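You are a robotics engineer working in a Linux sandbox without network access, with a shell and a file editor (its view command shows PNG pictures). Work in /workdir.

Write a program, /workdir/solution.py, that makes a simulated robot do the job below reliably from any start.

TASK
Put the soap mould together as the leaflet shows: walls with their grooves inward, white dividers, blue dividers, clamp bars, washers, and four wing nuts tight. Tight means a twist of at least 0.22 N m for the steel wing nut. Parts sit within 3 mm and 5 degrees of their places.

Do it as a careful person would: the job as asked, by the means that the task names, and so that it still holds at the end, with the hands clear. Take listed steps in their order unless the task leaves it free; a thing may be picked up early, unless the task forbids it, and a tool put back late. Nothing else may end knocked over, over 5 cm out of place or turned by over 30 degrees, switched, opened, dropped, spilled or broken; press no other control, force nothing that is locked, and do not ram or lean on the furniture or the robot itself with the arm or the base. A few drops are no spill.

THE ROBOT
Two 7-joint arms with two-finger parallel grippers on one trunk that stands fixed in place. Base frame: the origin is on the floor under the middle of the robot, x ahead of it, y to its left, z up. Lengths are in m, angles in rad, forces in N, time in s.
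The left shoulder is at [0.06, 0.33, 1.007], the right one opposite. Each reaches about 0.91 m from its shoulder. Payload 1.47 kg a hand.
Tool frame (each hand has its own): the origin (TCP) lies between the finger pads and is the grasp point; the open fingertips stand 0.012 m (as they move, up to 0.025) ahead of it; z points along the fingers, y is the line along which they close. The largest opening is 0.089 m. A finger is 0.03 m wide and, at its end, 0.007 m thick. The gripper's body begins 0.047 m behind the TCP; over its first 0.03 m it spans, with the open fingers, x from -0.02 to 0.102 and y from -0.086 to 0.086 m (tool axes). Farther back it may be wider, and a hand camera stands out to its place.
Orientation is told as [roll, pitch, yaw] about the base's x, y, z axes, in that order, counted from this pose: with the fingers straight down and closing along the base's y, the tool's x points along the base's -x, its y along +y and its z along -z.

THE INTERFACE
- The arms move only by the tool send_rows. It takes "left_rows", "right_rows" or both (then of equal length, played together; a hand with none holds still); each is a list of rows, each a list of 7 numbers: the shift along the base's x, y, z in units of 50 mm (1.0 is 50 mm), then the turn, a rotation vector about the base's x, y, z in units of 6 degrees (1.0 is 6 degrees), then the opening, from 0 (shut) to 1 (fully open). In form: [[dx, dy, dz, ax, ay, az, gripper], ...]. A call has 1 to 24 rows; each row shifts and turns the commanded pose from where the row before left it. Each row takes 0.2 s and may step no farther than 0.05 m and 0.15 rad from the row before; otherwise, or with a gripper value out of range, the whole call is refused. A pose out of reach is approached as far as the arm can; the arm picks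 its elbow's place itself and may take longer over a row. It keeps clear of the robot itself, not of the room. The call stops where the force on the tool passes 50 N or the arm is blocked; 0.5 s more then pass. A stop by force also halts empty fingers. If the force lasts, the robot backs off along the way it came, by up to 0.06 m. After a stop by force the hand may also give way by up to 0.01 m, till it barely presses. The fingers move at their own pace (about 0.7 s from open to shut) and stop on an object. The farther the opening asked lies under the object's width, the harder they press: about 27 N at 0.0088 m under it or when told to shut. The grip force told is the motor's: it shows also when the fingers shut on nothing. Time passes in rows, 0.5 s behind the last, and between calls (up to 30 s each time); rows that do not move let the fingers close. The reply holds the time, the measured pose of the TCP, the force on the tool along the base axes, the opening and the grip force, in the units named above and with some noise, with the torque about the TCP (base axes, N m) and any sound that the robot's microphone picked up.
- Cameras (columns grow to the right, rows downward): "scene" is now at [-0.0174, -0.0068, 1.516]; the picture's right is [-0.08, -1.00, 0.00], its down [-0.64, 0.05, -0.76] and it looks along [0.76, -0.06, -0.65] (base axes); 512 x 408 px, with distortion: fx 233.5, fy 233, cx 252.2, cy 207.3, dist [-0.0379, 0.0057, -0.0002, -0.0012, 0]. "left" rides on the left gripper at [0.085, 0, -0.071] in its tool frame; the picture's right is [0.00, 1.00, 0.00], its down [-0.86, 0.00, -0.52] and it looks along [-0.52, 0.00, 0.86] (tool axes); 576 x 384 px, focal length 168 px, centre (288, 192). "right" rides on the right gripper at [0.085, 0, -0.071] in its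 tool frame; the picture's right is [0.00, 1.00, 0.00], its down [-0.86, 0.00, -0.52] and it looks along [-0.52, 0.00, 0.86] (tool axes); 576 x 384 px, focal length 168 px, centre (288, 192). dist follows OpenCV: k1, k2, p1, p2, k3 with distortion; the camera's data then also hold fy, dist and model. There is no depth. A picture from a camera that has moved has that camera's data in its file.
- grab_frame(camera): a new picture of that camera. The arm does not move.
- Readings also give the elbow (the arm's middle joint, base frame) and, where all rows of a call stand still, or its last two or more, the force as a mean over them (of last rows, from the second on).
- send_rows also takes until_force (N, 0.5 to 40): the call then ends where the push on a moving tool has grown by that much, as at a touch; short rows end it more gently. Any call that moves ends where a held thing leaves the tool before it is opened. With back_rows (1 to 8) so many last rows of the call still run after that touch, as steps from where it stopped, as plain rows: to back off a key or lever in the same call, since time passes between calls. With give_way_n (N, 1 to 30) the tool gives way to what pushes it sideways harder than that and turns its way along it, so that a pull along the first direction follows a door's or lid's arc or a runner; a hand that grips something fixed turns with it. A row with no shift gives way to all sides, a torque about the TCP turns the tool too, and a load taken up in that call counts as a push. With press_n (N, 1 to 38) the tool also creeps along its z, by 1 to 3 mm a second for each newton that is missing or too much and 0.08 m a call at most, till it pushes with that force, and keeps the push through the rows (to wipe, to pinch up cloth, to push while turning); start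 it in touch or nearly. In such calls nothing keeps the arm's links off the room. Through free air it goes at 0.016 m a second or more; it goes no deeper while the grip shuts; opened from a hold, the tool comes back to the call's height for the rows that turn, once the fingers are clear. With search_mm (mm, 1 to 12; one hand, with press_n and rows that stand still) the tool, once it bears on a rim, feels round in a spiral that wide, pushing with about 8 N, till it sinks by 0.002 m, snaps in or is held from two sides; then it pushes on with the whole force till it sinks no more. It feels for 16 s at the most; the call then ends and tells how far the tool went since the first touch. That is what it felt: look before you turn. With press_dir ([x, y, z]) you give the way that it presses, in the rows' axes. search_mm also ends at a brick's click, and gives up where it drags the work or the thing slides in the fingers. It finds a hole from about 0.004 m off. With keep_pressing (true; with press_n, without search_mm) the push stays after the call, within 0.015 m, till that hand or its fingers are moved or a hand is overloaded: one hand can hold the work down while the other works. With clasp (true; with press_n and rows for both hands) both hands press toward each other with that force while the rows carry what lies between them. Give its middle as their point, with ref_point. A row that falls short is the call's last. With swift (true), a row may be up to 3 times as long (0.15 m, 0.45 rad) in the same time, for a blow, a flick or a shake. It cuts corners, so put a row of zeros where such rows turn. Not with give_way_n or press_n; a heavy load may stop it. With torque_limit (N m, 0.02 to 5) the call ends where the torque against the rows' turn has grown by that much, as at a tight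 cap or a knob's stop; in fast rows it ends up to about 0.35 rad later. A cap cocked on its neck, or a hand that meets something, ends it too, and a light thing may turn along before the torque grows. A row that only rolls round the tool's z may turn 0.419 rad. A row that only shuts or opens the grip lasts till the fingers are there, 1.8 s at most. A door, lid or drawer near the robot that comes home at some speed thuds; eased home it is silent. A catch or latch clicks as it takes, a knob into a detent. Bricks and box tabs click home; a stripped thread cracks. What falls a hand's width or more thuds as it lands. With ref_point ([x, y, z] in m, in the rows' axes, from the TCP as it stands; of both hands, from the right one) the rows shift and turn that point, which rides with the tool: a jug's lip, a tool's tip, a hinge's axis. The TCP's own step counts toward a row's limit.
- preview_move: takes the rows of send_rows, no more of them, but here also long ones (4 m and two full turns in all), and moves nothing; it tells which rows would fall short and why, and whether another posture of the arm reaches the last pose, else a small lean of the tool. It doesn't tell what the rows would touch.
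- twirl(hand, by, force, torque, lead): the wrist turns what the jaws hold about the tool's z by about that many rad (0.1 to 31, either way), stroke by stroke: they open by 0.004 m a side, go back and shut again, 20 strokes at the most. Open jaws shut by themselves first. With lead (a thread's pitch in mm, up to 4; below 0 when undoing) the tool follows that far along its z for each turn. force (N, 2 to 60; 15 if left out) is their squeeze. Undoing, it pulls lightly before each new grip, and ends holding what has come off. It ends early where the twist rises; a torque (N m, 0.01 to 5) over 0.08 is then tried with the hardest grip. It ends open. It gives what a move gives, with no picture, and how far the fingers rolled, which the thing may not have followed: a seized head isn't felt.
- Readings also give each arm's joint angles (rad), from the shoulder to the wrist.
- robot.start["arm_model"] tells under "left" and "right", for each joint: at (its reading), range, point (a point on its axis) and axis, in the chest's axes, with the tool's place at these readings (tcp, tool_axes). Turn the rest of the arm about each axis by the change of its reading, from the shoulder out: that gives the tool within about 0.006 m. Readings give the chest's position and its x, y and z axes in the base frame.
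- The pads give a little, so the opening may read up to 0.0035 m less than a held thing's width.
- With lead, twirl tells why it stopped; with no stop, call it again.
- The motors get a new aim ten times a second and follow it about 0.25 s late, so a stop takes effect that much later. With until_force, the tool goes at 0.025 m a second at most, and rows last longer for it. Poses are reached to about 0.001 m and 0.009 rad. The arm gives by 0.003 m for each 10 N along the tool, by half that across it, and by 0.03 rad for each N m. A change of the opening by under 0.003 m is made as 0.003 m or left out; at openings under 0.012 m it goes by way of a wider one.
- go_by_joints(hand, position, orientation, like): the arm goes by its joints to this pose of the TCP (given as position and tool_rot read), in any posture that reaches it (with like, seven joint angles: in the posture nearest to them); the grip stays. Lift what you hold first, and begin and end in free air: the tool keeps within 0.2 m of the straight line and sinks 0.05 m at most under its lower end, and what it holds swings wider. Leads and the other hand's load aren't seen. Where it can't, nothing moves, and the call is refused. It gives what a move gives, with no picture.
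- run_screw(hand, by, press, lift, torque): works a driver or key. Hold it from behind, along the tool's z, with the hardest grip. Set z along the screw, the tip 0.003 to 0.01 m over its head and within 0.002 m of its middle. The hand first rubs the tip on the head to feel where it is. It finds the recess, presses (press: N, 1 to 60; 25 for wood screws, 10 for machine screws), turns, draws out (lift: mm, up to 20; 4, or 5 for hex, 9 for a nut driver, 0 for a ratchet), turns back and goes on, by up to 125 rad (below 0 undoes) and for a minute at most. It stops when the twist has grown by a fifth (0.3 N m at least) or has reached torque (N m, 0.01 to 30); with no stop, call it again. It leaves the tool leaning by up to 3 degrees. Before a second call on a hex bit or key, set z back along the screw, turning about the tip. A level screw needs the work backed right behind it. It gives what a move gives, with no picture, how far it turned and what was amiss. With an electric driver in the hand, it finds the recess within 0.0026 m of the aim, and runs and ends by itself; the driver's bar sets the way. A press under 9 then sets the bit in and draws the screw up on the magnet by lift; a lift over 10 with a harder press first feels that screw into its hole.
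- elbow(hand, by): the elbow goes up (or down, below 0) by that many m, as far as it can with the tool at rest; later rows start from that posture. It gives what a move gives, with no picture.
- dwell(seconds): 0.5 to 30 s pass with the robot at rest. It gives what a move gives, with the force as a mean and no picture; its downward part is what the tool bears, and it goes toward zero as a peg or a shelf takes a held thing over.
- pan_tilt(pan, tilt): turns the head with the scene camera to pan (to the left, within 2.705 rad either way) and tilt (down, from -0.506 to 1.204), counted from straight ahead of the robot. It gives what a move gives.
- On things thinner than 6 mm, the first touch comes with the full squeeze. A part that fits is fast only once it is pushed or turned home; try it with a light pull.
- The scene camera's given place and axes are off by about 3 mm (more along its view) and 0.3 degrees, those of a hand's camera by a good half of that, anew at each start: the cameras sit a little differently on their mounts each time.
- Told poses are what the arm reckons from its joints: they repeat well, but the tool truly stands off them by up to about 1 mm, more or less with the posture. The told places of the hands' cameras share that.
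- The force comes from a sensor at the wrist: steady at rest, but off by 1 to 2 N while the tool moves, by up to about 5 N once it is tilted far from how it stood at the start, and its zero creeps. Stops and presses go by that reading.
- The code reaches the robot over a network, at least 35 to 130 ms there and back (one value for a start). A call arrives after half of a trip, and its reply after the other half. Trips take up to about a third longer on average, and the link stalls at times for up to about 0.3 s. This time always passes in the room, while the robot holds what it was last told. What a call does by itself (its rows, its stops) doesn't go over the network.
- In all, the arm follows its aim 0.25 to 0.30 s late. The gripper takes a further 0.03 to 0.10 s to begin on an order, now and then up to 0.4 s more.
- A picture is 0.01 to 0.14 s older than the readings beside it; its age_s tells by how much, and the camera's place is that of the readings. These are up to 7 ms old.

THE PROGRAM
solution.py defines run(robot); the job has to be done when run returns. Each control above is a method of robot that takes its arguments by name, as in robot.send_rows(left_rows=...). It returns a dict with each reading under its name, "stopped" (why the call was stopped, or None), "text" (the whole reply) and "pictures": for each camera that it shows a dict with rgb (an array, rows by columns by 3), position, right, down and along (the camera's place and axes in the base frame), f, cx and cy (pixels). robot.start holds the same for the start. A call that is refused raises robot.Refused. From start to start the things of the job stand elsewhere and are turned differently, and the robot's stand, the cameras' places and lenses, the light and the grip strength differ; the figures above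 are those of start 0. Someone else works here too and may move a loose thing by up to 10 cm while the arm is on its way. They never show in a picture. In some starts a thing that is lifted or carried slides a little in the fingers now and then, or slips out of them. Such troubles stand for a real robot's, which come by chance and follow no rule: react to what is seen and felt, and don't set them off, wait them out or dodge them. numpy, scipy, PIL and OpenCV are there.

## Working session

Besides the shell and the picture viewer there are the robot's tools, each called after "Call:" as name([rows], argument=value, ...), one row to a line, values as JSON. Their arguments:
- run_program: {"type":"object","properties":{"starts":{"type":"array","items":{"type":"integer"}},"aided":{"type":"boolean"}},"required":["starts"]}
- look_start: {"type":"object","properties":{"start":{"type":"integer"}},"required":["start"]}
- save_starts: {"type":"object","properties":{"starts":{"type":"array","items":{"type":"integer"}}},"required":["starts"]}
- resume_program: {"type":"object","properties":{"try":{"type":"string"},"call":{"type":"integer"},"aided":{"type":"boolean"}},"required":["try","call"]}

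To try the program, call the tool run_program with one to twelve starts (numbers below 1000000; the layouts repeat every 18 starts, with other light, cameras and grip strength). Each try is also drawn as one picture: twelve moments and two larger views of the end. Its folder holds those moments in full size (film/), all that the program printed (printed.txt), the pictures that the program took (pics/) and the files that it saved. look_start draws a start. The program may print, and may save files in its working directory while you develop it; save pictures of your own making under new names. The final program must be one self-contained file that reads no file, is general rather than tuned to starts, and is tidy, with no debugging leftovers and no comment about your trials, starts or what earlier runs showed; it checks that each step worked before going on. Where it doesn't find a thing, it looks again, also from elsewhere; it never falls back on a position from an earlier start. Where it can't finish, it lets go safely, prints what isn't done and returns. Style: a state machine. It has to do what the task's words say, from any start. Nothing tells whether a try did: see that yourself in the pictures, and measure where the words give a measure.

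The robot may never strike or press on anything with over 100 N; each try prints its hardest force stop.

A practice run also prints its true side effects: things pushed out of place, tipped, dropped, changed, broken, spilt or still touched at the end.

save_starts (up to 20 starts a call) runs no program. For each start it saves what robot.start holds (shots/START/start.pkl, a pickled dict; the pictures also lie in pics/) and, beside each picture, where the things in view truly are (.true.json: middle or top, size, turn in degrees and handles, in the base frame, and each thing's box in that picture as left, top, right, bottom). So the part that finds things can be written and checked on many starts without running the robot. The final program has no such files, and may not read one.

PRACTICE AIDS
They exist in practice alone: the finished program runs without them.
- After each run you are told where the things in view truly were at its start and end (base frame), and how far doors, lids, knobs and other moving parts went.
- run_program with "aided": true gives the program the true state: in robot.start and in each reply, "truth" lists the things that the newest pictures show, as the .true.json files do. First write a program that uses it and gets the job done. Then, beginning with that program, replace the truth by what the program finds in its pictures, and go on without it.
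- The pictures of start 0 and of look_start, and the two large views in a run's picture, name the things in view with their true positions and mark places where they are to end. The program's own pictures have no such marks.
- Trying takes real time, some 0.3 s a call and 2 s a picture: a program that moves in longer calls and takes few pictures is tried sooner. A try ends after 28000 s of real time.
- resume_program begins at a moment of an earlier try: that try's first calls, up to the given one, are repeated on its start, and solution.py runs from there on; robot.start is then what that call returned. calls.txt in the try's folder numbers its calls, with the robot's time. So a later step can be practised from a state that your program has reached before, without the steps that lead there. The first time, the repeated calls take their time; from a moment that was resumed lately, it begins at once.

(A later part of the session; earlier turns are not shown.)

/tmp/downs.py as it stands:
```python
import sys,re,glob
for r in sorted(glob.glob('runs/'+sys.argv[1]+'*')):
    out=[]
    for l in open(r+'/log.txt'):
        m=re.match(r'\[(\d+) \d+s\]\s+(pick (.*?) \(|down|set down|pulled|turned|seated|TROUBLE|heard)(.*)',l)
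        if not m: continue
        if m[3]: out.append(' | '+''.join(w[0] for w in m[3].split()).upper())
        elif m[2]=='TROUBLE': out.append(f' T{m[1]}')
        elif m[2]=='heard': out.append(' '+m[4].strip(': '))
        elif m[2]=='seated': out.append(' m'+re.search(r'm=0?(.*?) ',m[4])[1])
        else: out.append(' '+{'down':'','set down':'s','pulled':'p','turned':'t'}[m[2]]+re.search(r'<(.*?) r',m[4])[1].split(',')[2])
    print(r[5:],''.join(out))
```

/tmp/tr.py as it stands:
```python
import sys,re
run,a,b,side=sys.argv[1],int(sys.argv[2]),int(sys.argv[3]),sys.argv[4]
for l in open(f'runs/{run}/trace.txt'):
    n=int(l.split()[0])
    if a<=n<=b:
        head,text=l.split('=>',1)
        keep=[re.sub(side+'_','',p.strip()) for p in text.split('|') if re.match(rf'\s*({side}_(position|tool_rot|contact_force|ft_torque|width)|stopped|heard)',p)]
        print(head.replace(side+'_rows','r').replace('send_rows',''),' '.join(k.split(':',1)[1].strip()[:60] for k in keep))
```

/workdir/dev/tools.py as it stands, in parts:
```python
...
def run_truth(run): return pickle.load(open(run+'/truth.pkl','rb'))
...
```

View /tmp/o.png

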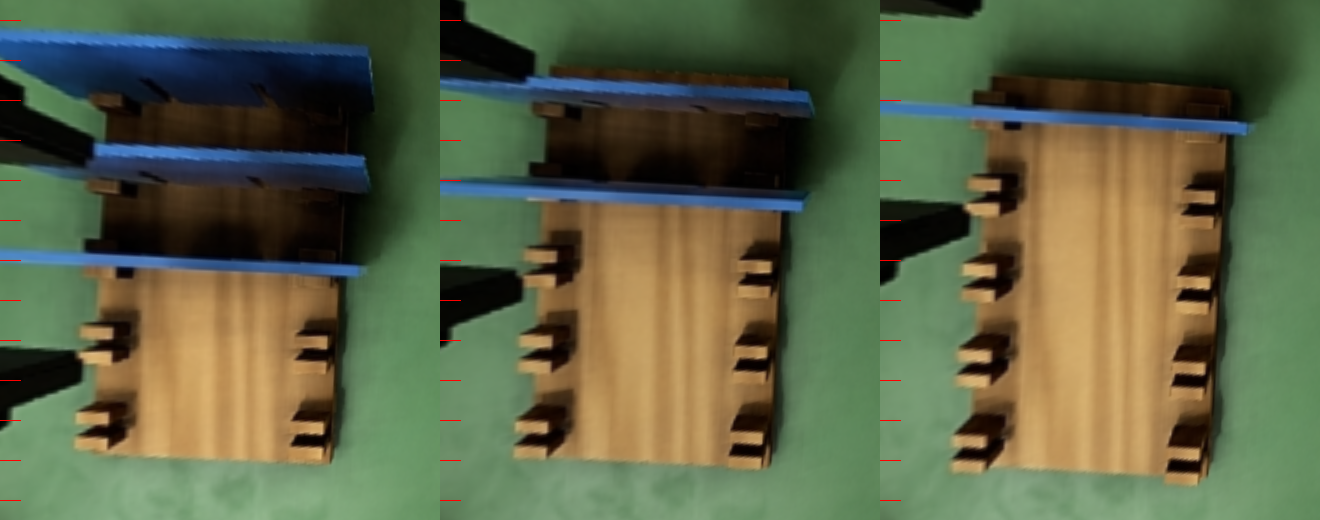

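Call:
run_program(starts=[54,55,56,57,58,59,60,61,62,63,64,65], aided=true)

```text
start 54: the program ran to its end; ended at 1570 s after 864 calls; force stops 0; side effects: none; picture: runs/020_start54/film.png
truly, at the start (base frame, m): mould base middle [0.763, -0.046, 0.789], turned -93.0 degrees; long mould wall middle [0.716, 0.149, 0.762], turned 176.0 degrees; short mould wall middle [0.739, 0.264, 0.762], turned 161.0 degrees; clamp bar middle [0.48, -0.011, 0.747], turned -98.0 degrees; long mould wall middle [0.727, 0.201, 0.762], turned 178.0 degrees; short mould wall middle [0.783, 0.348, 0.762], turned -176.0 degrees; clamp bar middle [0.6, 0.009, 0.747], turned -101.0 degrees; long white divider middle [0.754, -0.291, 0.775], turned -20.0 degrees; long white divider middle [0.74, -0.329, 0.775], turned -20.0 degrees; short blue divider middle [0.727, -0.366, 0.775], turned -20.0 degrees; short blue divider middle [0.713, -0.404, 0.775], turned -20.0 degrees; short blue divider middle [0.7, -0.442, 0.775], turned -20.0 degrees; thick washer middle [0.506, 0.335, 0.752], turned -98.0 degrees; thick washer middle [0.564, 0.327, 0.752], turned -98.0 degrees; thick washer middle [0.498, 0.276, 0.752], turned -98.0 degrees; thick washer middle [0.555, 0.268, 0.752], turned -98.0 degrees
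truly, at the end (base frame, m): mould base middle [0.762, -0.045, 0.789], turned -92.0 degrees; long mould wall middle [0.682, -0.041, 0.782], turned -93.0 degrees; short mould wall middle [0.759, -0.145, 0.782], turned -2.0 degrees; clamp bar middle [0.768, 0.073, 0.812], turned 178.0 degrees; long mould wall middle [0.843, -0.048, 0.782], turned 88.0 degrees; short mould wall middle [0.767, 0.056, 0.782], turned 178.0 degrees; clamp bar middle [0.757, -0.163, 0.812], turned 178.0 degrees; long white divider middle [0.739, -0.043, 0.787], turned 88.0 degrees; long white divider middle [0.787, -0.045, 0.787], turned 88.0 degrees; short blue divider middle [0.761, -0.092, 0.787], turned -2.0 degrees; short blue divider middle [0.765, 0.004, 0.787], turned -2.0 degrees; short blue divider middle [0.763, -0.044, 0.787], turned -2.0 degrees; thick washer middle [0.847, 0.069, 0.824], turned -131.0 degrees; thick washer middle [0.838, -0.166, 0.824], turned -131.0 degrees; thick washer middle [0.678, -0.159, 0.824], turned -161.0 degrees; thick washer middle [0.687, 0.076, 0.824], turned -132.0 degrees
Setback: the blue divider is not where it was.
Setback: the far left washer does not sit right.
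The mould is together and its four wing nuts are tight.

start 55: the program ran to its end; ended at 916 s after 438 calls; force stops 0; side effects: none; picture: runs/020_start55/film.png
truly, at the start (base frame, m): mould base middle [0.755, -0.035, 0.789], turned -100.0 degrees; long mould wall middle [0.738, 0.165, 0.762], turned 178.0 degrees; short mould wall middle [0.687, 0.272, 0.762], turned -175.0 degrees; clamp bar middle [0.52, -0.001, 0.747], turned -82.0 degrees; long mould wall middle [0.73, 0.217, 0.762], turned 176.0 degrees; short mould wall middle [0.866, 0.318, 0.762], turned 160.0 degrees; clamp bar middle [0.593, 0.003, 0.747], turned -90.0 degrees; long white divider middle [0.789, -0.307, 0.775], turned -35.0 degrees; long white divider middle [0.766, -0.339, 0.775], turned -35.0 degrees; short blue divider middle [0.743, -0.372, 0.775], turned -35.0 degrees; short blue divider middle [0.72, -0.405, 0.775], turned -35.0 degrees; short blue divider middle [0.697, -0.437, 0.775], turned -35.0 degrees; thick washer middle [0.495, 0.332, 0.752], turned -94.0 degrees; thick washer middle [0.553, 0.328, 0.752], turned -94.0 degrees; thick washer middle [0.491, 0.272, 0.752], turned -94.0 degrees; thick washer middle [0.549, 0.268, 0.752], turned -94.0 degrees
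truly, at the end (base frame, m): mould base middle [0.527, -0.006, 0.789], turned -91.0 degrees; long mould wall middle [0.447, -0.006, 0.782], turned -90.0 degrees; short mould wall middle [0.527, -0.106, 0.782], turned 0.0 degrees; clamp bar middle [0.581, -0.571, 0.747], turned 90.0 degrees; long mould wall middle [0.608, -0.006, 0.782], turned 89.0 degrees; short mould wall middle [0.527, 0.095, 0.782], turned 180.0 degrees; clamp bar middle [0.5, -0.489, 0.747], turned 90.0 degrees; long white divider middle [0.551, -0.005, 0.787], turned 90.0 degrees; long white divider middle [0.766, -0.339, 0.775], turned -35.0 degrees; short blue divider middle [0.743, -0.372, 0.775], turned -35.0 degrees; short blue divider middle [0.72, -0.405, 0.775], turned -35.0 degrees; short blue divider middle [0.697, -0.437, 0.775], turned -35.0 degrees; thick washer middle [0.495, 0.332, 0.752], turned -94.0 degrees; thick washer middle [0.553, 0.328, 0.752], turned -94.0 degrees; thick washer middle [0.491, 0.272, 0.752], turned -94.0 degrees; thick washer middle [0.549, 0.268, 0.752], turned -94.0 degrees
Setback: the white divider is not where it was.
Setback: the white divider is not where it was.
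Setback: the white divider is not where it was.
Setback: the white divider is not where it was.
Setback: the white divider is not where it was.
Setback: the white divider is not where it was.
Setback: the white divider is not where it was.
Setback: the white divider is not where it was.
Setback: the white divider is not where it was.
Not done: near white divider, middle blue divider, left blue divider, right blue divider, left clamp bar, right clamp bar, far right washer, far left washer, near right washer, near left washer, far right wing nut, far left wing nut, near right wing nut, near left wing nut.

start 56: the program ran to its end; ended at 1653 s after 900 calls; force stops 0; side effects: none; picture: runs/020_start56/film.png
truly, at the start (base frame, m): mould base middle [0.759, -0.053, 0.789], turned -88.0 degrees; long mould wall middle [0.61, 0.153, 0.762], turned 176.0 degrees; short mould wall middle [0.748, 0.278, 0.762], turned 175.0 degrees; clamp bar middle [0.498, -0.121, 0.747], turned -92.0 degrees; long mould wall middle [0.739, 0.205, 0.762], turned -178.0 degrees; short mould wall middle [0.717, 0.361, 0.762], turned -160.0 degrees; clamp bar middle [0.574, -0.095, 0.747], turned -85.0 degrees; long white divider middle [0.783, -0.306, 0.775], turned -18.0 degrees; long white divider middle [0.77, -0.344, 0.775], turned -18.0 degrees; short blue divider middle [0.758, -0.382, 0.775], turned -18.0 degrees; short blue divider middle [0.745, -0.42, 0.775], turned -18.0 degrees; short blue divider middle [0.733, -0.458, 0.775], turned -18.0 degrees; thick washer middle [0.49, 0.29, 0.752], turned -94.0 degrees; thick washer middle [0.548, 0.286, 0.752], turned -94.0 degrees; thick washer middle [0.486, 0.23, 0.752], turned -94.0 degrees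; thick washer middle [0.544, 0.226, 0.752], turned -94.0 degrees
truly, at the end (base frame, m): mould base middle [0.759, -0.052, 0.789], turned -88.0 degrees; long mould wall middle [0.84, -0.049, 0.782], turned 92.0 degrees; short mould wall middle [0.763, -0.152, 0.782], turned 2.0 degrees; clamp bar middle [0.755, 0.065, 0.812], turned -178.0 degrees; long mould wall middle [0.679, -0.055, 0.782], turned -88.0 degrees; short mould wall middle [0.756, 0.048, 0.782], turned -178.0 degrees; clamp bar middle [0.764, -0.169, 0.812], turned -178.0 degrees; long white divider middle [0.736, -0.053, 0.787], turned 92.0 degrees; long white divider middle [0.784, -0.051, 0.787], turned 92.0 degrees; short blue divider middle [0.758, -0.004, 0.787], turned 2.0 degrees; short blue divider middle [0.761, -0.1, 0.787], turned 2.0 degrees; short blue divider middle [0.76, -0.052, 0.787], turned 2.0 degrees; thick washer middle [0.684, -0.173, 0.824], turned -153.0 degrees; thick washer middle [0.834, 0.069, 0.824], turned -122.0 degrees; thick washer middle [0.843, -0.166, 0.824], turned -125.0 degrees; thick washer middle [0.675, 0.062, 0.824], turned -123.0 degrees
Setback: the blue divider is not where it was.
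Setback: the blue divider is not where it was.
Setback: the blue divider is not where it was.
The mould is together and its four wing nuts are tight.

start 57: the program ran to its end; ended at 991 s after 507 calls; force stops 0; side effects: none; picture: runs/020_start57/film.png
truly, at the start (base frame, m): mould base middle [0.742, -0.047, 0.789], turned -90.0 degrees; long mould wall middle [0.727, 0.161, 0.762], turned 176.0 degrees; short mould wall middle [0.731, 0.271, 0.762], turned 179.0 degrees; clamp bar middle [0.49, 0.004, 0.747], turned -94.0 degrees; long mould wall middle [0.655, 0.218, 0.762], turned 176.0 degrees; short mould wall middle [0.867, 0.323, 0.762], turned -169.0 degrees; clamp bar middle [0.568, -0.019, 0.747], turned -88.0 degrees; long white divider middle [0.745, -0.264, 0.775], turned -3.0 degrees; long white divider middle [0.743, -0.304, 0.775], turned -3.0 degrees; short blue divider middle [0.741, -0.344, 0.775], turned -3.0 degrees; short blue divider middle [0.739, -0.384, 0.775], turned -3.0 degrees; short blue divider middle [0.737, -0.424, 0.775], turned -3.0 degrees; thick washer middle [0.528, 0.343, 0.752], turned -76.0 degrees; thick washer middle [0.584, 0.358, 0.752], turned -76.0 degrees; thick washer middle [0.542, 0.285, 0.752], turned -76.0 degrees; thick washer middle [0.599, 0.299, 0.752], turned -76.0 degrees
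truly, at the end (base frame, m): mould base middle [0.529, -0.011, 0.789], turned -90.0 degrees; long mould wall middle [0.449, -0.011, 0.782], turned -90.0 degrees; short mould wall middle [0.53, -0.111, 0.782], turned 0.0 degrees; clamp bar middle [0.5, -0.53, 0.747], turned 90.0 degrees; long mould wall middle [0.61, -0.011, 0.782], turned 90.0 degrees; short mould wall middle [0.53, 0.089, 0.782], turned 180.0 degrees; clamp bar middle [0.582, -0.53, 0.747], turned 90.0 degrees; long white divider middle [0.505, -0.011, 0.787], turned 90.0 degrees; long white divider middle [0.553, -0.011, 0.787], turned 90.0 degrees; short blue divider middle [0.53, 0.038, 0.787], turned 0.0 degrees; short blue divider middle [0.53, -0.011, 0.787], turned 0.0 degrees; short blue divider middle [0.586, -0.189, 0.742], turned 1.0 degrees; thick washer middle [0.528, 0.343, 0.752], turned -76.0 degrees; thick washer middle [0.584, 0.358, 0.752], turned -76.0 degrees; thick washer middle [0.542, 0.285, 0.752], turned -76.0 degrees; thick washer middle [0.599, 0.299, 0.752], turned -76.0 degrees
Setback: the blue divider did not come up.
Setback: the left blue divider does not go in.
Setback: the blue divider is not where it was.
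Setback: the right arm stopped on its way: stopped in row 15 (right hand): the held thing left the tool; the commanded pose is now the measured one.
Setback: no blue divider is to be seen.
Setback: no blue divider is to be seen.
Setback: no blue divider is to be seen.
Setback: no blue divider is to be seen.
Setback: no blue divider is to be seen.
Not done: right blue divider, left clamp bar, right clamp bar, far right washer, far left washer, near right washer, near left washer, far right wing nut, far left wing nut, near right wing nut, near left wing nut.

start 58: the program ran to its end; ended at 763 s after 357 calls; force stops 0; side effects: none; picture: runs/020_start58/film.png
truly, at the start (base frame, m): mould base middle [0.735, -0.053, 0.789], turned -83.0 degrees; long mould wall middle [0.709, 0.139, 0.762], turned -177.0 degrees; short mould wall middle [0.742, 0.272, 0.762], turned 180.0 degrees; clamp bar middle [0.51, -0.065, 0.747], turned -77.0 degrees; long mould wall middle [0.76, 0.218, 0.762], turned -176.0 degrees; short mould wall middle [0.753, 0.358, 0.762], turned -175.0 degrees; clamp bar middle [0.582, -0.05, 0.747], turned -90.0 degrees; long white divider middle [0.732, -0.299, 0.775], turned 27.0 degrees; long white divider middle [0.75, -0.335, 0.775], turned 27.0 degrees; short blue divider middle [0.768, -0.371, 0.775], turned 27.0 degrees; short blue divider middle [0.786, -0.406, 0.775], turned 27.0 degrees; short blue divider middle [0.803, -0.442, 0.775], turned 27.0 degrees; thick washer middle [0.517, 0.337, 0.752], turned -96.0 degrees; thick washer middle [0.575, 0.33, 0.752], turned -96.0 degrees; thick washer middle [0.511, 0.277, 0.752], turned -96.0 degrees; thick washer middle [0.568, 0.271, 0.752], turned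 -96.0 degrees
truly, at the end (base frame, m): mould base middle [0.53, -0.011, 0.789], turned -91.0 degrees; long mould wall middle [0.449, -0.009, 0.782], turned -91.0 degrees; short mould wall middle [0.532, 0.09, 0.782], turned 179.0 degrees; clamp bar middle [0.581, -0.531, 0.747], turned 90.0 degrees; long mould wall middle [0.61, -0.012, 0.782], turned 89.0 degrees; short mould wall middle [0.528, -0.111, 0.782], turned -1.0 degrees; clamp bar middle [0.5, -0.551, 0.747], turned 90.0 degrees; long white divider middle [0.741, -0.318, 0.778], turned 26.0 degrees; long white divider middle [0.752, -0.338, 0.776], turned 26.0 degrees; short blue divider middle [0.768, -0.371, 0.775], turned 27.0 degrees; short blue divider middle [0.786, -0.407, 0.775], turned 27.0 degrees; short blue divider middle [0.804, -0.443, 0.775], turned 26.0 degrees; thick washer middle [0.517, 0.337, 0.752], turned -96.0 degrees; thick washer middle [0.575, 0.33, 0.752], turned -96.0 degrees; thick washer middle [0.511, 0.277, 0.752], turned -96.0 degrees; thick washer middle [0.568, 0.271, 0.752], turned -96.0 degrees
Setback: the white divider did not come up.
Setback: the fingers met something at the white divider.
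Setback: the fingers met something at the white divider.
Setback: there is no room to set the white divider aside.
Setback: there is no room to set the white divider aside.
Setback: there is no room to set the white divider aside.
Setback: there is no room to set the white divider aside.
Not done: far white divider, near white divider, middle blue divider, left blue divider, right blue divider, left clamp bar, right clamp bar, far right washer, far left washer, near right washer, near left washer, far right wing nut, far left wing nut, near right wing nut, near left wing nut.

start 59: the program ran to its end; ended at 616 s after 275 calls; force stops 0; side effects: none; picture: runs/020_start59/film.png
truly, at the start (base frame, m): mould base middle [0.765, -0.021, 0.789], turned -91.0 degrees; long mould wall middle [0.684, 0.165, 0.762], turned -176.0 degrees; short mould wall middle [0.737, 0.26, 0.762], turned 172.0 degrees; clamp bar middle [0.501, 0.023, 0.747], turned -98.0 degrees; long mould wall middle [0.71, 0.213, 0.762], turned 180.0 degrees; short mould wall middle [0.665, 0.32, 0.762], turned 165.0 degrees; clamp bar middle [0.585, -0.055, 0.747], turned -91.0 degrees; long white divider middle [0.774, -0.291, 0.775], turned -16.0 degrees; long white divider middle [0.763, -0.33, 0.775], turned -16.0 degrees; short blue divider middle [0.752, -0.368, 0.775], turned -16.0 degrees; short blue divider middle [0.741, -0.406, 0.775], turned -16.0 degrees; short blue divider middle [0.73, -0.445, 0.775], turned -16.0 degrees; thick washer middle [0.476, 0.327, 0.752], turned -92.0 degrees; thick washer middle [0.534, 0.325, 0.752], turned -92.0 degrees; thick washer middle [0.474, 0.267, 0.752], turned -92.0 degrees; thick washer middle [0.532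, 0.265, 0.752], turned -92.0 degrees
truly, at the end (base frame, m): mould base middle [0.531, -0.02, 0.789], turned -90.0 degrees; long mould wall middle [0.689, 0.143, 0.76], turned 172.0 degrees; short mould wall middle [0.737, 0.26, 0.762], turned 172.0 degrees; clamp bar middle [0.581, -0.571, 0.747], turned 90.0 degrees; long mould wall middle [0.612, -0.019, 0.782], turned 90.0 degrees; short mould wall middle [0.665, 0.32, 0.762], turned 165.0 degrees; clamp bar middle [0.5, -0.511, 0.747], turned 90.0 degrees; long white divider middle [0.774, -0.291, 0.775], turned -16.0 degrees; long white divider middle [0.763, -0.33, 0.775], turned -16.0 degrees; short blue divider middle [0.752, -0.368, 0.775], turned -16.0 degrees; short blue divider middle [0.741, -0.406, 0.775], turned -16.0 degrees; short blue divider middle [0.73, -0.445, 0.775], turned -16.0 degrees; thick washer middle [0.476, 0.327, 0.752], turned -92.0 degrees; thick washer middle [0.534, 0.325, 0.752], turned -92.0 degrees; thick washer middle [0.474, 0.267, 0.752], turned -92.0 degrees; thick washer middle [0.532, 0.265, 0.752], turned -92.0 degrees
Setback: the left arm stopped on its way: stopped in row 4 (left hand): the held thing left the tool; the commanded pose is now the measured one.
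Setback: no long wall is to be seen.
Setback: no long wall is to be seen.
Setback: no long wall is to be seen.
Setback: no long wall is to be seen.
Setback: no long wall is to be seen.
Setback: no long wall is to be seen.
Not done: near long wall, right short wall, left short wall, far white divider, near white divider, middle blue divider, left blue divider, right blue divider, left clamp bar, right clamp bar, far right washer, far left washer, near right washer, near left washer, far right wing nut, far left wing nut, near right wing nut, near left wing nut.

start 60: the program ran to its end; ended at 1669 s after 879 calls; force stops 0; side effects: none; picture: runs/020_start60/film.png
truly, at the start (base frame, m): mould base middle [0.753, -0.051, 0.789], turned -84.0 degrees; long mould wall middle [0.655, 0.167, 0.762], turned -177.0 degrees; short mould wall middle [0.833, 0.268, 0.762], turned -179.0 degrees; clamp bar middle [0.482, -0.04, 0.747], turned -88.0 degrees; long mould wall middle [0.724, 0.226, 0.762], turned 179.0 degrees; short mould wall middle [0.786, 0.367, 0.762], turned 163.0 degrees; clamp bar middle [0.582, -0.023, 0.747], turned -83.0 degrees; long white divider middle [0.745, -0.31, 0.775], turned -16.0 degrees; long white divider middle [0.734, -0.349, 0.775], turned -16.0 degrees; short blue divider middle [0.723, -0.387, 0.775], turned -16.0 degrees; short blue divider middle [0.713, -0.426, 0.775], turned -16.0 degrees; short blue divider middle [0.702, -0.464, 0.775], turned -16.0 degrees; thick washer middle [0.562, 0.376, 0.752], turned -73.0 degrees; thick washer middle [0.618, 0.392, 0.752], turned -73.0 degrees; thick washer middle [0.579, 0.318, 0.752], turned -73.0 degrees; thick washer middle [0.635, 0.335, 0.752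], turned -73.0 degrees
truly, at the end (base frame, m): mould base middle [0.749, -0.052, 0.789], turned -84.0 degrees; long mould wall middle [0.671, -0.061, 0.782], turned -84.0 degrees; short mould wall middle [0.74, 0.047, 0.782], turned -174.0 degrees; clamp bar middle [0.738, 0.065, 0.812], turned -174.0 degrees; long mould wall middle [0.83, -0.044, 0.782], turned 96.0 degrees; short mould wall middle [0.761, -0.152, 0.782], turned 6.0 degrees; clamp bar middle [0.761, -0.169, 0.812], turned -174.0 degrees; long white divider middle [0.726, -0.055, 0.787], turned 96.0 degrees; long white divider middle [0.774, -0.05, 0.787], turned 96.0 degrees; short blue divider middle [0.755, -0.1, 0.787], turned 6.0 degrees; short blue divider middle [0.745, -0.005, 0.787], turned 6.0 degrees; short blue divider middle [0.75, -0.052, 0.787], turned 6.0 degrees; thick washer middle [0.682, -0.177, 0.824], turned -127.0 degrees; thick washer middle [0.658, 0.057, 0.824], turned -96.0 degrees; thick washer middle [0.817, 0.073, 0.824], turned -98.0 degrees; thick washer middle [0.841, -0.161, 0.824], turned -96.0 degrees
Setback: the clamp bar is not where it was.
The mould is together and its four wing nuts are tight.

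start 61: the program ran to its end; ended at 1667 s after 934 calls; force stops 0; side effects: none; picture: runs/020_start61/film.png
truly, at the start (base frame, m): mould base middle [0.757, -0.05, 0.789], turned -92.0 degrees; long mould wall middle [0.691, 0.153, 0.762], turned 175.0 degrees; short mould wall middle [0.727, 0.267, 0.762], turned 179.0 degrees; clamp bar middle [0.521, -0.135, 0.747], turned -86.0 degrees; long mould wall middle [0.74, 0.207, 0.762], turned 180.0 degrees; short mould wall middle [0.801, 0.335, 0.762], turned -149.0 degrees; clamp bar middle [0.59, -0.043, 0.747], turned -97.0 degrees; long white divider middle [0.772, -0.245, 0.775], turned -8.0 degrees; long white divider middle [0.767, -0.285, 0.775], turned -8.0 degrees; short blue divider middle [0.762, -0.325, 0.775], turned -8.0 degrees; short blue divider middle [0.756, -0.364, 0.775], turned -8.0 degrees; short blue divider middle [0.751, -0.404, 0.775], turned -8.0 degrees; thick washer middle [0.591, 0.399, 0.752], turned -108.0 degrees; thick washer middle [0.647, 0.381, 0.752], turned -108.0 degrees; thick washer middle [0.573, 0.342, 0.752], turned -108.0 degrees; thick washer middle [0.629, 0.324, 0.752], turned -108.0 degrees
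truly, at the end (base frame, m): mould base middle [0.758, -0.048, 0.789], turned -91.0 degrees; long mould wall middle [0.679, -0.045, 0.782], turned -91.0 degrees; short mould wall middle [0.757, -0.148, 0.782], turned -2.0 degrees; clamp bar middle [0.755, -0.166, 0.812], turned 179.0 degrees; long mould wall middle [0.839, -0.05, 0.782], turned 88.0 degrees; short mould wall middle [0.761, 0.053, 0.782], turned 178.0 degrees; clamp bar middle [0.762, 0.07, 0.812], turned 178.0 degrees; long white divider middle [0.735, -0.047, 0.787], turned 89.0 degrees; long white divider middle [0.783, -0.048, 0.787], turned 89.0 degrees; short blue divider middle [0.758, -0.095, 0.787], turned -2.0 degrees; short blue divider middle [0.759, -0.047, 0.787], turned -2.0 degrees; short blue divider middle [0.76, 0.001, 0.787], turned -2.0 degrees; thick washer middle [0.681, 0.073, 0.824], turned -145.0 degrees; thick washer middle [0.675, -0.163, 0.824], turned -174.0 degrees; thick washer middle [0.841, 0.068, 0.824], turned -146.0 degrees; thick washer middle [0.835, -0.168, 0.824], turned -145.0 degrees
Setback: the mould is not where it was.
The mould is together and its four wing nuts are tight.

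start 62: the program ran to its end; ended at 1629 s after 851 calls; force stops 0; side effects: none; picture: runs/020_start62/film.png
truly, at the start (base frame, m): mould base middle [0.758, -0.044, 0.789], turned -96.0 degrees; long mould wall middle [0.716, 0.16, 0.762], turned -174.0 degrees; short mould wall middle [0.725, 0.29, 0.762], turned 180.0 degrees; clamp bar middle [0.505, -0.012, 0.747], turned -80.0 degrees; long mould wall middle [0.722, 0.22, 0.762], turned -176.0 degrees; short mould wall middle [0.721, 0.349, 0.762], turned 164.0 degrees; clamp bar middle [0.586, -0.076, 0.747], turned -84.0 degrees; long white divider middle [0.737, -0.256, 0.775], turned 20.0 degrees; long white divider middle [0.751, -0.293, 0.775], turned 20.0 degrees; short blue divider middle [0.764, -0.331, 0.775], turned 20.0 degrees; short blue divider middle [0.778, -0.369, 0.775], turned 20.0 degrees; short blue divider middle [0.791, -0.406, 0.775], turned 20.0 degrees; thick washer middle [0.507, 0.367, 0.752], turned -113.0 degrees; thick washer middle [0.561, 0.344, 0.752], turned -113.0 degrees; thick washer middle [0.484, 0.312, 0.752], turned -113.0 degrees; thick washer middle [0.537, 0.289, 0.752], turned -113.0 degrees
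truly, at the end (base frame, m): mould base middle [0.757, -0.042, 0.789], turned -96.0 degrees; long mould wall middle [0.837, -0.051, 0.782], turned 84.0 degrees; short mould wall middle [0.746, -0.142, 0.782], turned -6.0 degrees; clamp bar middle [0.745, -0.16, 0.812], turned 174.0 degrees; long mould wall middle [0.677, -0.034, 0.782], turned -96.0 degrees; short mould wall middle [0.767, 0.058, 0.782], turned 174.0 degrees; clamp bar middle [0.769, 0.076, 0.812], turned 174.0 degrees; long white divider middle [0.78, -0.044, 0.787], turned 84.0 degrees; long white divider middle [0.733, -0.039, 0.787], turned 84.0 degrees; short blue divider middle [0.762, 0.006, 0.787], turned -6.0 degrees; short blue divider middle [0.756, -0.042, 0.787], turned -6.0 degrees; short blue divider middle [0.751, -0.089, 0.787], turned -6.0 degrees; thick washer middle [0.666, -0.151, 0.824], turned -179.0 degrees; thick washer middle [0.824, -0.167, 0.824], turned -150.0 degrees; thick washer middle [0.849, 0.067, 0.824], turned -149.0 degrees; thick washer middle [0.69, 0.084, 0.824], turned -149.0 degrees
Setback: the long wall did not come up.
The mould is together and its four wing nuts are tight.

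start 63: the program ran to its end; ended at 1915 s after 963 calls; force stops 0; side effects: none; picture: runs/020_start63/film.png
truly, at the start (base frame, m): mould base middle [0.722, -0.045, 0.789], turned -91.0 degrees; long mould wall middle [0.684, 0.142, 0.762], turned 176.0 degrees; short mould wall middle [0.702, 0.257, 0.762], turned -179.0 degrees; clamp bar middle [0.51, -0.117, 0.747], turned -75.0 degrees; long mould wall middle [0.646, 0.205, 0.762], turned -174.0 degrees; short mould wall middle [0.716, 0.361, 0.762], turned 159.0 degrees; clamp bar middle [0.582, -0.05, 0.747], turned -90.0 degrees; long white divider middle [0.734, -0.305, 0.775], turned 30.0 degrees; long white divider middle [0.754, -0.34, 0.775], turned 30.0 degrees; short blue divider middle [0.774, -0.374, 0.775], turned 30.0 degrees; short blue divider middle [0.794, -0.409, 0.775], turned 30.0 degrees; short blue divider middle [0.814, -0.444, 0.775], turned 30.0 degrees; thick washer middle [0.533, 0.382, 0.752], turned -106.0 degrees; thick washer middle [0.589, 0.366, 0.752], turned -106.0 degrees; thick washer middle [0.517, 0.325, 0.752], turned -106.0 degrees; thick washer middle [0.572, 0.309, 0.752], turned -106.0 degrees
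truly, at the end (base frame, m): mould base middle [0.72, -0.045, 0.789], turned -91.0 degrees; long mould wall middle [0.64, -0.043, 0.782], turned -91.0 degrees; short mould wall middle [0.718, -0.145, 0.782], turned -2.0 degrees; clamp bar middle [0.718, -0.163, 0.812], turned 179.0 degrees; long mould wall middle [0.8, -0.047, 0.782], turned 89.0 degrees; short mould wall middle [0.722, 0.055, 0.782], turned 179.0 degrees; clamp bar middle [0.723, 0.073, 0.812], turned 179.0 degrees; long white divider middle [0.744, -0.046, 0.787], turned 89.0 degrees; long white divider middle [0.696, -0.044, 0.787], turned 89.0 degrees; short blue divider middle [0.72, -0.045, 0.787], turned -1.0 degrees; short blue divider middle [0.721, 0.003, 0.787], turned -1.0 degrees; short blue divider middle [0.719, -0.093, 0.787], turned 179.0 degrees; thick washer middle [0.643, 0.074, 0.824], turned -144.0 degrees; thick washer middle [0.638, -0.161, 0.824], turned -176.0 degrees; thick washer middle [0.797, -0.165, 0.824], turned -146.0 degrees; thick washer middle [0.802, 0.071, 0.824], turned -143.0 degrees
Setback: the clamp bar is not where it was.
Setback: the long wall slipped out of the fingers.
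Setback: the blue divider is not where it was.
Setback: the right arm stopped on its way: stopped in row 1 (right hand): the held thing left the tool; the commanded pose is now the measured one.
The mould is together and its four wing nuts are tight.

start 64: the program ran to its end; ended at 1609 s after 861 calls; force stops 0; side effects: none; picture: runs/020_start64/film.png
truly, at the start (base frame, m): mould base middle [0.761, -0.063, 0.789], turned -86.0 degrees; long mould wall middle [0.697, 0.152, 0.762], turned -179.0 degrees; short mould wall middle [0.834, 0.274, 0.762], turned -179.0 degrees; clamp bar middle [0.504, 0.005, 0.747], turned -87.0 degrees; long mould wall middle [0.708, 0.206, 0.762], turned -180.0 degrees; short mould wall middle [0.821, 0.323, 0.762], turned 178.0 degrees; clamp bar middle [0.576, -0.034, 0.747], turned -82.0 degrees; long white divider middle [0.74, -0.281, 0.775], turned -7.0 degrees; long white divider middle [0.735, -0.32, 0.775], turned -7.0 degrees; short blue divider middle [0.73, -0.36, 0.775], turned -7.0 degrees; short blue divider middle [0.725, -0.4, 0.775], turned -7.0 degrees; short blue divider middle [0.72, -0.439, 0.775], turned -7.0 degrees; thick washer middle [0.563, 0.373, 0.752], turned -99.0 degrees; thick washer middle [0.62, 0.364, 0.752], turned -99.0 degrees; thick washer middle [0.553, 0.314, 0.752], turned -99.0 degrees; thick washer middle [0.61, 0.305, 0.752], turned -99.0 degrees
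truly, at the end (base frame, m): mould base middle [0.759, -0.061, 0.789], turned -86.0 degrees; long mould wall middle [0.679, -0.066, 0.782], turned -86.0 degrees; short mould wall middle [0.753, 0.039, 0.782], turned -176.0 degrees; clamp bar middle [0.751, 0.057, 0.812], turned -176.0 degrees; long mould wall middle [0.839, -0.055, 0.782], turned 94.0 degrees; short mould wall middle [0.766, -0.16, 0.783], turned 4.0 degrees; clamp bar middle [0.767, -0.179, 0.812], turned -176.0 degrees; long white divider middle [0.736, -0.062, 0.787], turned 94.0 degrees; long white divider middle [0.783, -0.059, 0.787], turned 94.0 degrees; short blue divider middle [0.763, -0.108, 0.787], turned 4.0 degrees; short blue divider middle [0.76, -0.06, 0.787], turned 4.0 degrees; short blue divider middle [0.757, -0.012, 0.787], turned 4.0 degrees; thick washer middle [0.671, 0.051, 0.824], turned -126.0 degrees; thick washer middle [0.687, -0.184, 0.824], turned -156.0 degrees; thick washer middle [0.847, -0.174, 0.824], turned -126.0 degrees; thick washer middle [0.831, 0.062, 0.824], turned -126.0 degrees
Setback: the clamp bar is not where it was.
The mould is together and its four wing nuts are tight.

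start 65: the program ran to its end; ended at 936 s after 498 calls; force stops 0; side effects: loaf bar0 on the floor; picture: runs/020_start65/film.png
truly, at the start (base frame, m): mould base middle [0.773, -0.046, 0.789], turned -87.0 degrees; long mould wall middle [0.667, 0.148, 0.762], turned 177.0 degrees; short mould wall middle [0.861, 0.262, 0.762], turned 165.0 degrees; clamp bar middle [0.492, -0.042, 0.747], turned -91.0 degrees; long mould wall middle [0.704, 0.2, 0.762], turned 177.0 degrees; short mould wall middle [0.725, 0.36, 0.762], turned -144.0 degrees; clamp bar middle [0.601, 0.018, 0.747], turned -106.0 degrees; long white divider middle [0.74, -0.27, 0.775], turned -5.0 degrees; long white divider middle [0.737, -0.31, 0.775], turned -5.0 degrees; short blue divider middle [0.734, -0.349, 0.775], turned -5.0 degrees; short blue divider middle [0.73, -0.389, 0.775], turned -5.0 degrees; short blue divider middle [0.727, -0.429, 0.775], turned -5.0 degrees; thick washer middle [0.524, 0.359, 0.752], turned -62.0 degrees; thick washer middle [0.575, 0.386, 0.752], turned -62.0 degrees; thick washer middle [0.553, 0.306, 0.752], turned -62.0 degrees; thick washer middle [0.604, 0.333, 0.752], turned -62.0 degrees
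truly, at the end (base frame, m): 
Setback: the right arm stopped on its way: stopped in row 4 (right hand): the held thing left the tool; the commanded pose is now the measured one.
Setback: no clamp bar is to be seen.
Setback: no clamp bar is to be seen.
Setback: no clamp bar is to be seen.
Setback: no clamp bar is to be seen.
Setback: no clamp bar is to be seen.
Setback: no clamp bar is to be seen.
Setback: no clamp bar is to be seen.
Not done: right clamp bar, far right washer, far left washer, near right washer, near left washer, far right wing nut, far left wing nut, near right wing nut, near left wing nut.
```

```bash
cd /workdir; python /tmp/downs.py 020; for s in 57 58 59 62 63 65; do echo == $s; grep -h "left the tool\|slipped" -B8 runs/020_start$s/log.txt | grep "pick \|gripped\|stop:\|slipped" | cut -c1-170; done
```

```text
020_start54  | CB s0.4 | CB s-0.5 | LW 0.5 m.93 | LW 0.3 m.95 | SW -0.0 m.90 | SW 0.1 m.94 | WD 0.5 m.82 | WD 0.8 m.87 | BD 0.7 m.95 | BD T235 | BD 0.3 m.95 | BD 0.7 m.92 | CB 0.5 m.90 | CB 0.5 m.86 | W 1.0 m.87 | W 0.9 m.69 T375 m.89 | W 0.7 m.77 | W 0.8 m.90 | WN 10.9 8.1 t7.1 p7.4 | WN 11.1 8.3 t7.5 p7.5 | WN 10.9 8.1 t7.5 p7.5 | WN 8.4 t7.2 p7.2
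020_start55  | CB s-0.3 | CB s0.1 | LW 0.6 m.96 | LW 0.3 m.92 | SW 0.4 m.88 | SW 0.6 m.94 | WD T181 | WD T209 | WD 0.5 m.60 | WD T259 | WD T287 | WD T317 | WD T347 | WD T377 | WD T405 | WD T437
020_start56  | CB s0.1 | CB s0.1 | LW 0.6 m.95 | LW 0.2 m.94 | SW 0.6 m.95 | SW 0.1 m.98 | WD 0.1 m.78 | WD 0.7 m.85 | BD T218 | BD 0.2 m.96 | BD T267 | BD 0.2 m.95 | BD T312 | BD 0.3 m.92 | CB -0.1 m.89 | CB 0.1 m.90 | W 1.0 m.88 | W 20.2 20.2 1.1 m.77 | W 1.0 m.67 | W 18.8 19.6 0.8 m.92 | WN 10.8 8.0 t7.2 p7.2 | WN 7.6 t6.8 p6.8 | WN 10.8 8.2 t7.6 p7.6 | WN 7.9 t7.2 p7.2
020_start57  | CB s0.0 | CB s-0.1 | LW 4.9 m.94 | LW 0.2 m.93 | SW 0.3 m.87 | SW 0.6 m.96 | WD 0.2 m.85 | WD 0.3 m.84 | BD T210 | BD 0.4 m.94 | BD 62.9 59.8 53.2 52.7 52.5 52.4 53.1 53.3 51.9 T291 s24.0 | BD 0.4 m.84 | BD T343 | BD thud T377 T402 T429 T454 T481 T506
020_start58  | LW s-0.1 | CB s-0.1 | CB s-0.3 | LW 0.4 m.93 | LW 0.5 m.94 | SW 0.4 m.95 | SW 0.3 m.98 | WD T190 | WD T220 | WD T253 T277 T304 T329 T356
020_start59  | CB s2.3 | CB s2.9 | LW 0.0 m.94 | LW T118 T143 T170 T195 T222 T247 T274
020_start60  | LW s-0.0 | CB s0.1 | CB T81 | CB s-0.1 | LW 0.4 m.94 | LW 0.2 m.94 | SW 3.3 m.90 | SW -0.1 m.98 | WD 0.5 m.80 | WD 0.2 m.85 | BD 5.8 m.67 | BD 0.0 m.69 | BD 0.2 m.90 | CB 0.1 m.83 | CB 0.5 m.76 | W 0.4 m.97 | W 0.7 m.81 | W 0.7 m.74 | W 0.9 m.95 | WN 8.1 t7.1 p7.2 | WN 8.1 t7.2 p7.3 | WN 8.5 t7.7 p7.7 | WN 8.1 t7.2 p7.3
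020_start61  | CB s-0.0 | CB s-0.2 | LW 0.5 m.95 | LW 0.4 m.94 | SW 0.1 m.89 | SW 0.6 m.98 | WD 0.6 m.81 | WD 0.4 m.91 | BD 0.3 m.93 | BD 0.5 m.75 | BD 0.3 m.92 | CB 0.4 m.91 | CB 0.5 m.90 | W 19.6 19.5 19.5 0.6 m.81 | W 0.8 m.77 | W 19.8 19.8 19.7 0.7 m.77 | W 1.0 m.85 | WN 10.7 10.6 10.5 10.6 t10.3 p16.2 10.6 t7.1 p6.9 | WN 10.6 10.7 10.6 8.3 t7.4 p7.4 | WN 10.8 11.0 10.7 10.6 t10.6 p17.0 10.6 t7.7 p7.7 | WN T737 s-0.4 | WN 11.1 10.7 10.9 10.8 t7.8 p7.8
020_start62  | LW s0.1 | CB s-0.1 | CB s0.2 | LW 0.3 m.93 | LW T133 | LW 0.6 m.92 | SW 0.2 m.92 | SW 0.4 m.98 | WD 0.9 m.76 | WD 0.0 m.91 | BD 0.3 m.69 | BD 0.3 m.63 | BD 0.5 m.77 | CB 0.5 m.87 | CB 0.4 m.79 | W 1.0 m.89 | W 0.7 m.79 | W 1.0 m.77 | W 1.2 m.92 | WN 10.9 10.9 8.1 t7.1 p7.0 | WN 8.7 t7.6 p7.7 | WN 8.3 t7.5 p7.5 | WN 8.3 t7.6 p7.7
020_start63  | LW s-0.3 | CB T67 | CB s-0.2 | CB s4.6 | LW 70.3 T196 m.99 | LW 0.5 m.92 | SW 0.6 m.95 | SW 0.4 m.94 | WD 0.2 m.81 | WD 0.3 m.91 | BD 0.3 m.95 | BD T339 | BD T371 | BD 0.4 m.96 | BD 0.5 m.91 | CB 0.4 m.91 | CB 0.1 m.92 | W 1.1 m.77 | W 0.9 m.77 | W 0.6 m.77 | W 0.7 m.90 | WN 8.3 t7.6 p7.6 | WN 8.3 t7.2 p7.3 | WN 7.9 t7.5 p7.5 | WN 8.1 t7.1 p7.1
020_start64  | LW s-0.1 | CB s-0.2 | CB T81 | CB s-0.1 | LW 0.3 m.90 | LW 0.1 m.85 | SW 42.9 40.5 4.6 m.94 | SW 0.1 m.93 | WD 0.5 m.72 | WD 0.7 m.83 | BD 0.3 m.74 | BD 0.2 m.67 | BD 0.5 m.76 | CB 0.4 m.84 | CB 0.4 m.75 | W 1.1 m.73 | W 0.9 m.75 | W 0.8 m.68 | W 1.0 m.87 | WN 8.7 t7.6 p7.6 | WN 8.3 t7.5 p7.5 | WN 8.3 t7.7 p7.7 | WN 8.1 t7.4 p7.3
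020_start65  | LW s3.6 | CB T71 | CB s0.0 thud, thud | LW 0.5 m.90 | LW 0.6 m.88 | SW 0.3 m.91 | SW 0.4 m.97 | WD 0.5 m.87 | WD 0.6 m.94 | BD 5.0 m.95 | BD 14.5 m.84 | BD 0.4 m.92 | CB -0.1 m.97 T340 T366 T393 T418 T445 T470 T497
== 57
[203 395s] pick blue divider (741.8,-344.1,748.0 177.19) right grip <0.0,0.0,49.0 r 0.0,180.0,0.00> to (528.4,-10.4,759.6 179.66) 1.3 0.017
[209 405s]   gripped 0.0039 <0.3,-0.3,0.2 r -0.1,-0.1,0.02> [-0.1, 0.4, -0.2]
[210 407s]   stop: stopped in row 8 (right hand): the held thing left the tool; the commanded pose is now the measured one
[369 674s] pick blue divider (738.3,-417.5,748.0 177.34) right grip <0.0,0.0,49.0 r 0.0,180.0,0.00> to (528.3,-58.7,759.6 179.70) 1.2 0.017
[375 707s]   gripped 0.0039 <0.1,0.2,-0.1 r 0.0,0.1,-0.04> [0.1, 0.7, 0.1]
[377 712s]   stop: stopped in row 15 (right hand): the held thing left the tool; the commanded pose is now the measured one
== 58
[183 374s] pick white divider (732.9,-299.2,748.0 26.52) right grip <0.0,0.0,49.0 r 180.0,-0.0,0.00> to (554.3,-11.1,759.6 89.25) 2.8 0.017
[189 382s]   gripped 0.0042 <0.6,-0.7,0.2 r -0.1,-0.1,0.21> [-0.1, -0.4, -0.7]
[190 384s]   stop: stopped in row 8 (right hand): the held thing left the tool; the commanded pose is now the measured one
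== 59
[110 236s] pick long wall (683.9,164.9,740.0 -175.58) left grip <0.0,0.0,37.0 r 0.0,180.0,0.00> to (450.7,-20.3,759.6 -89.48) 5.3 0.033
[116 244s]   gripped 0.0199 <-0.7,0.3,1.1 r 0.0,0.3,-0.10> [-0.5, 0.0, 0.4]
[118 248s]   stop: stopped in row 4 (left hand): the held thing left the tool; the commanded pose is now the measured one
== 62
[126 275s] pick long wall (722.2,220.6,740.0 -176.29) left grip <0.0,0.0,37.0 r 0.0,180.0,0.00> to (445.5,-7.4,759.6 -90.78) 5.0 0.033
[132 284s]   gripped 0.02 <0.1,-0.1,-0.6 r -0.0,-0.1,-0.26> [-0.2, 0.2, -0.1]
[133 286s]   stop: stopped in row 8 (left hand): the held thing left the tool; the commanded pose is now the measured one
== 63
[191 437s]   gripped 0.0199 <-0.4,0.6,0.3 r 0.1,-0.1,-0.09> [0.3, -0.1, 0.2]
[196 447s] TROUBLE the long wall slipped out of the fingers
[363 748s] pick blue divider (792.1,-404.4,748.0 29.98) right grip <-4.3,0.0,51.2 r 179.3,-0.0,15.69> to (528.9,37.6,759.6 -1.01) 15.2 0.017
[369 783s]   gripped 0.0038 <0.5,-0.4,0.0 r -0.0,0.0,0.18> [0.0, 0.5, 0.4]
[371 786s]   stop: stopped in row 1 (right hand): the held thing left the tool; the commanded pose is now the measured one
== 65
[63 146s] pick clamp bar (490.8,-42.1,740.0 88.94) right grip <0.0,0.0,28.0 r 180.0,-0.0,0.00> to (500.0,-490.0,740.0 -90.00) 4.4 0.045
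[69 154s]   gripped 0.0318 <0.1,0.2,-0.4 r 0.0,0.3,-0.31> [0.1, 0.1, 0.1]
[71 158s]   stop: stopped in row 4 (right hand): the held thing left the tool; the commanded pose is now the measured one
```

```bash
cd /workdir && cat > /tmp/a.py <<'E'
exec(open('/workdir/dev/tools.py').read())
ims=[]
for s,c0,name in ((57,210,'blue'),(57,377,'blue'),(58,190,'white'),(59,118,'long mould'),(62,133,'long mould'),(63,196,'long mould'),(63,371,'blue'),(65,71,'bar')):
    run=f'runs/020_start{s}'
    T=run_truth(run)
    seen={}
    for c in sorted(T):
        if c0<c<c0+24:
            for t in T[c][0]:
                if name in t['name']: seen[tuple(t['centre'])]=(t['yaw'],t['tilt'],t['foot_top_z'],t['size'])
    print(s,c0)
    for k,v in seen.items(): print('   ',k,v)
E
python /tmp/a.py; python /tmp/tr.py 020_start65 69 73 right;  python /tmp/tr.py 020_start59 116 120 left; python /tmp/tr.py 020_start63 191 197 left;  python /tmp/tr.py 020_start57 375 378 right
```

```text
57 210
    (0.745, -0.344, 0.775) (-3.0, 0, [0.748, 0.803], [0.148, 0.004, 0.055])
    (0.739, -0.384, 0.775) (-3.0, 0, [0.748, 0.803], [0.148, 0.004, 0.055])
    (0.737, -0.424, 0.775) (-3.0, 0, [0.748, 0.803], [0.148, 0.004, 0.055])
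57 377
    (0.53, 0.038, 0.787) (0.0, 0, [0.76, 0.815], [0.148, 0.004, 0.055])
    (0.53, -0.011, 0.787) (0.0, 0, [0.76, 0.815], [0.148, 0.004, 0.055])
    (0.586, -0.189, 0.742) (1.0, 90, [0.74, 0.744], [0.148, 0.004, 0.055])
58 190
    (0.74, -0.317, 0.778) (26.0, 52, [0.759, 0.796], [0.194, 0.004, 0.055])
    (0.751, -0.337, 0.775) (26.0, 7, [0.748, 0.803], [0.194, 0.004, 0.055])
59 118
    (0.689, 0.143, 0.76) (172.0, 61, [0.74, 0.779], [0.268, 0.02, 0.045])
    (0.612, -0.019, 0.782) (90.0, 0, [0.76, 0.805], [0.268, 0.02, 0.045])
62 133
    (0.606, -0.01, 0.782) (89.0, 0, [0.76, 0.805], [0.268, 0.02, 0.045])
    (0.722, 0.22, 0.762) (-177.0, 0, [0.74, 0.785], [0.268, 0.02, 0.045])
63 196
    (0.602, 0.51, 0.762) (150.0, 0, [0.74, 0.785], [0.268, 0.02, 0.045])
    (0.608, -0.013, 0.782) (89.0, 0, [0.76, 0.805], [0.268, 0.02, 0.045])
63 371
    (0.796, -0.401, 0.775) (30.0, 0, [0.748, 0.803], [0.148, 0.004, 0.055])
    (0.812, -0.441, 0.775) (30.0, 7, [0.748, 0.803], [0.148, 0.004, 0.055])
    (0.528, -0.01, 0.787) (-2.0, 0, [0.76, 0.815], [0.148, 0.004, 0.055])
65 71
    (0.475, -0.04, 0.756) (-99.0, 90, [0.74, 0.772], [0.196, 0.032, 0.015])
    (0.601, 0.018, 0.747) (-106.0, 0, [0.74, 0.755], [0.196, 0.032, 0.015])
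69  {'r': 1}  [0.4907, -0.0426, 0.7684] [0.0, 0.005, -1.58] [0.1, 0.1, 0.1] [-0.07, 0.06, -0.01] 0.0318
70  {'r': 8}  [0.4906, -0.0425, 0.8305] [-0.002, 0.005, -1.58] [0.0, -0.2, -1.0] [0.04, 0.01, 0.0] 0.0318
71  {'r': 24}  [0.4917, -0.0574, 0.893] [0.0, 0.002, -1.693] [0.2, 0.0, -0.2] [0.0, 0.01, 0.0] 0.0 the held thing left the tool; the commanded pose is now the 
72  {'r': 1}  [0.4916, -0.0572, 0.8931] [0.0, 0.002, -1.693] [0.0, -0.1, -0.3] [0.02, 0.0, 0.0] 0.0129
73  {'r': 1}  [0.4913, -0.0576, 0.8998] [0.002, 0.002, -1.693] [0.0, -0.3, -0.4] [0.04, 0.01, -0.01] 0.0129
116  {'r': 1}  [0.6836, 0.1639, 0.7759] [0.0, 0.005, -3.065] [-0.5, 0.0, 0.4] [0.01, -0.08, 0.01] 0.0199
117  {'r': 8}  [0.6842, 0.1638, 0.8391] [0.0, 0.0, -3.065] [-0.3, 0.0, -1.1] [0.0, -0.04, 0.01] 0.0199
118  {'r': 15}  [0.673, 0.1552, 0.9] [0.002, -0.002, -2.997] [-0.9, 0.0, 0.4] [0.0, -0.13, 0.02] 0.0 the held thing left the tool; the commanded pose is now the 
119  {'r': 11}  [0.4501, 0.4605, 0.9705] [-0.002, 0.002, -3.142] [0.0, 0.0, 0.4] [-0.03, -0.03, 0.02] 0.0888
120  {'r': 4, 'right_rows': 4}  [0.4877, 0.44, 0.922] [0.0, 0.378, 3.142] [0.0, -1.2, 0.5] [0.15, -0.01, 0.08] 0.0888
191  {'r': 1}  [0.6456, 0.2046, 0.7767] [-0.002, -0.002, -3.032] [0.3, -0.1, 0.2] [0.02, -0.01, -0.02] 0.0199
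192  {'r': 8}  [0.6454, 0.2051, 0.8386] [-0.002, -0.003, -3.032] [0.2, 0.2, -1.7] [-0.03, 0.07, -0.02] 0.0199
193  {'r': 17}  [0.6082, -0.0122, 0.8958] [0.0, 0.002, 1.55] [0.2, 0.0, -1.2] [0.0, 0.04, -0.02] 0.0199
194 grab_frame {'camera': 'left'}  
195  {'r': 1}  [0.6072, -0.0113, 0.895] [0.0, 0.002, 1.551] [0.3, 0.1, -1.5] [-0.02, 0.06, -0.02] 0.0199
196  {'r': 24, 'until_force': 7}  [0.6072, -0.0114, 0.8666] [0.0, 0.002, 1.551] [0.3, 0.1, 0.1] [-0.03, 0.05, 0.01] 0.0 the held thing left the tool; the commanded pose is now the 
197  {'r': 1}  [0.6072, -0.0113, 0.8666] [0.0, 0.002, 1.551] [0.3, 0.1, 0.1] [-0.03, 0.06, 0.0] 0.0129
375  {'r': 1}  [0.7379, -0.4176, 0.7971] [0.0, 0.002, 3.096] [0.1, 0.7, 0.1] [-0.12, 0.05, 0.01] 0.0039
376  {'r': 8}  [0.7376, -0.4174, 0.8589] [0.0, 0.002, 3.096] [0.1, 0.9, -0.8] [-0.14, 0.03, 0.01] 0.0039
377  {'r': 18}  [0.551, -0.0968, 0.9143] [0.0, 0.002, 3.136] [0.2, 0.4, -0.2] [-0.08, 0.02, 0.0] 0.0 thud the held thing left the tool; the commanded pose is now the 
378  {'r': 11}  [0.4494, -0.4599, 0.9703] [-0.003, -0.002, 3.14] [0.2, 0.8, 0.2] [-0.12, 0.05, 0.01] 0.0889
```

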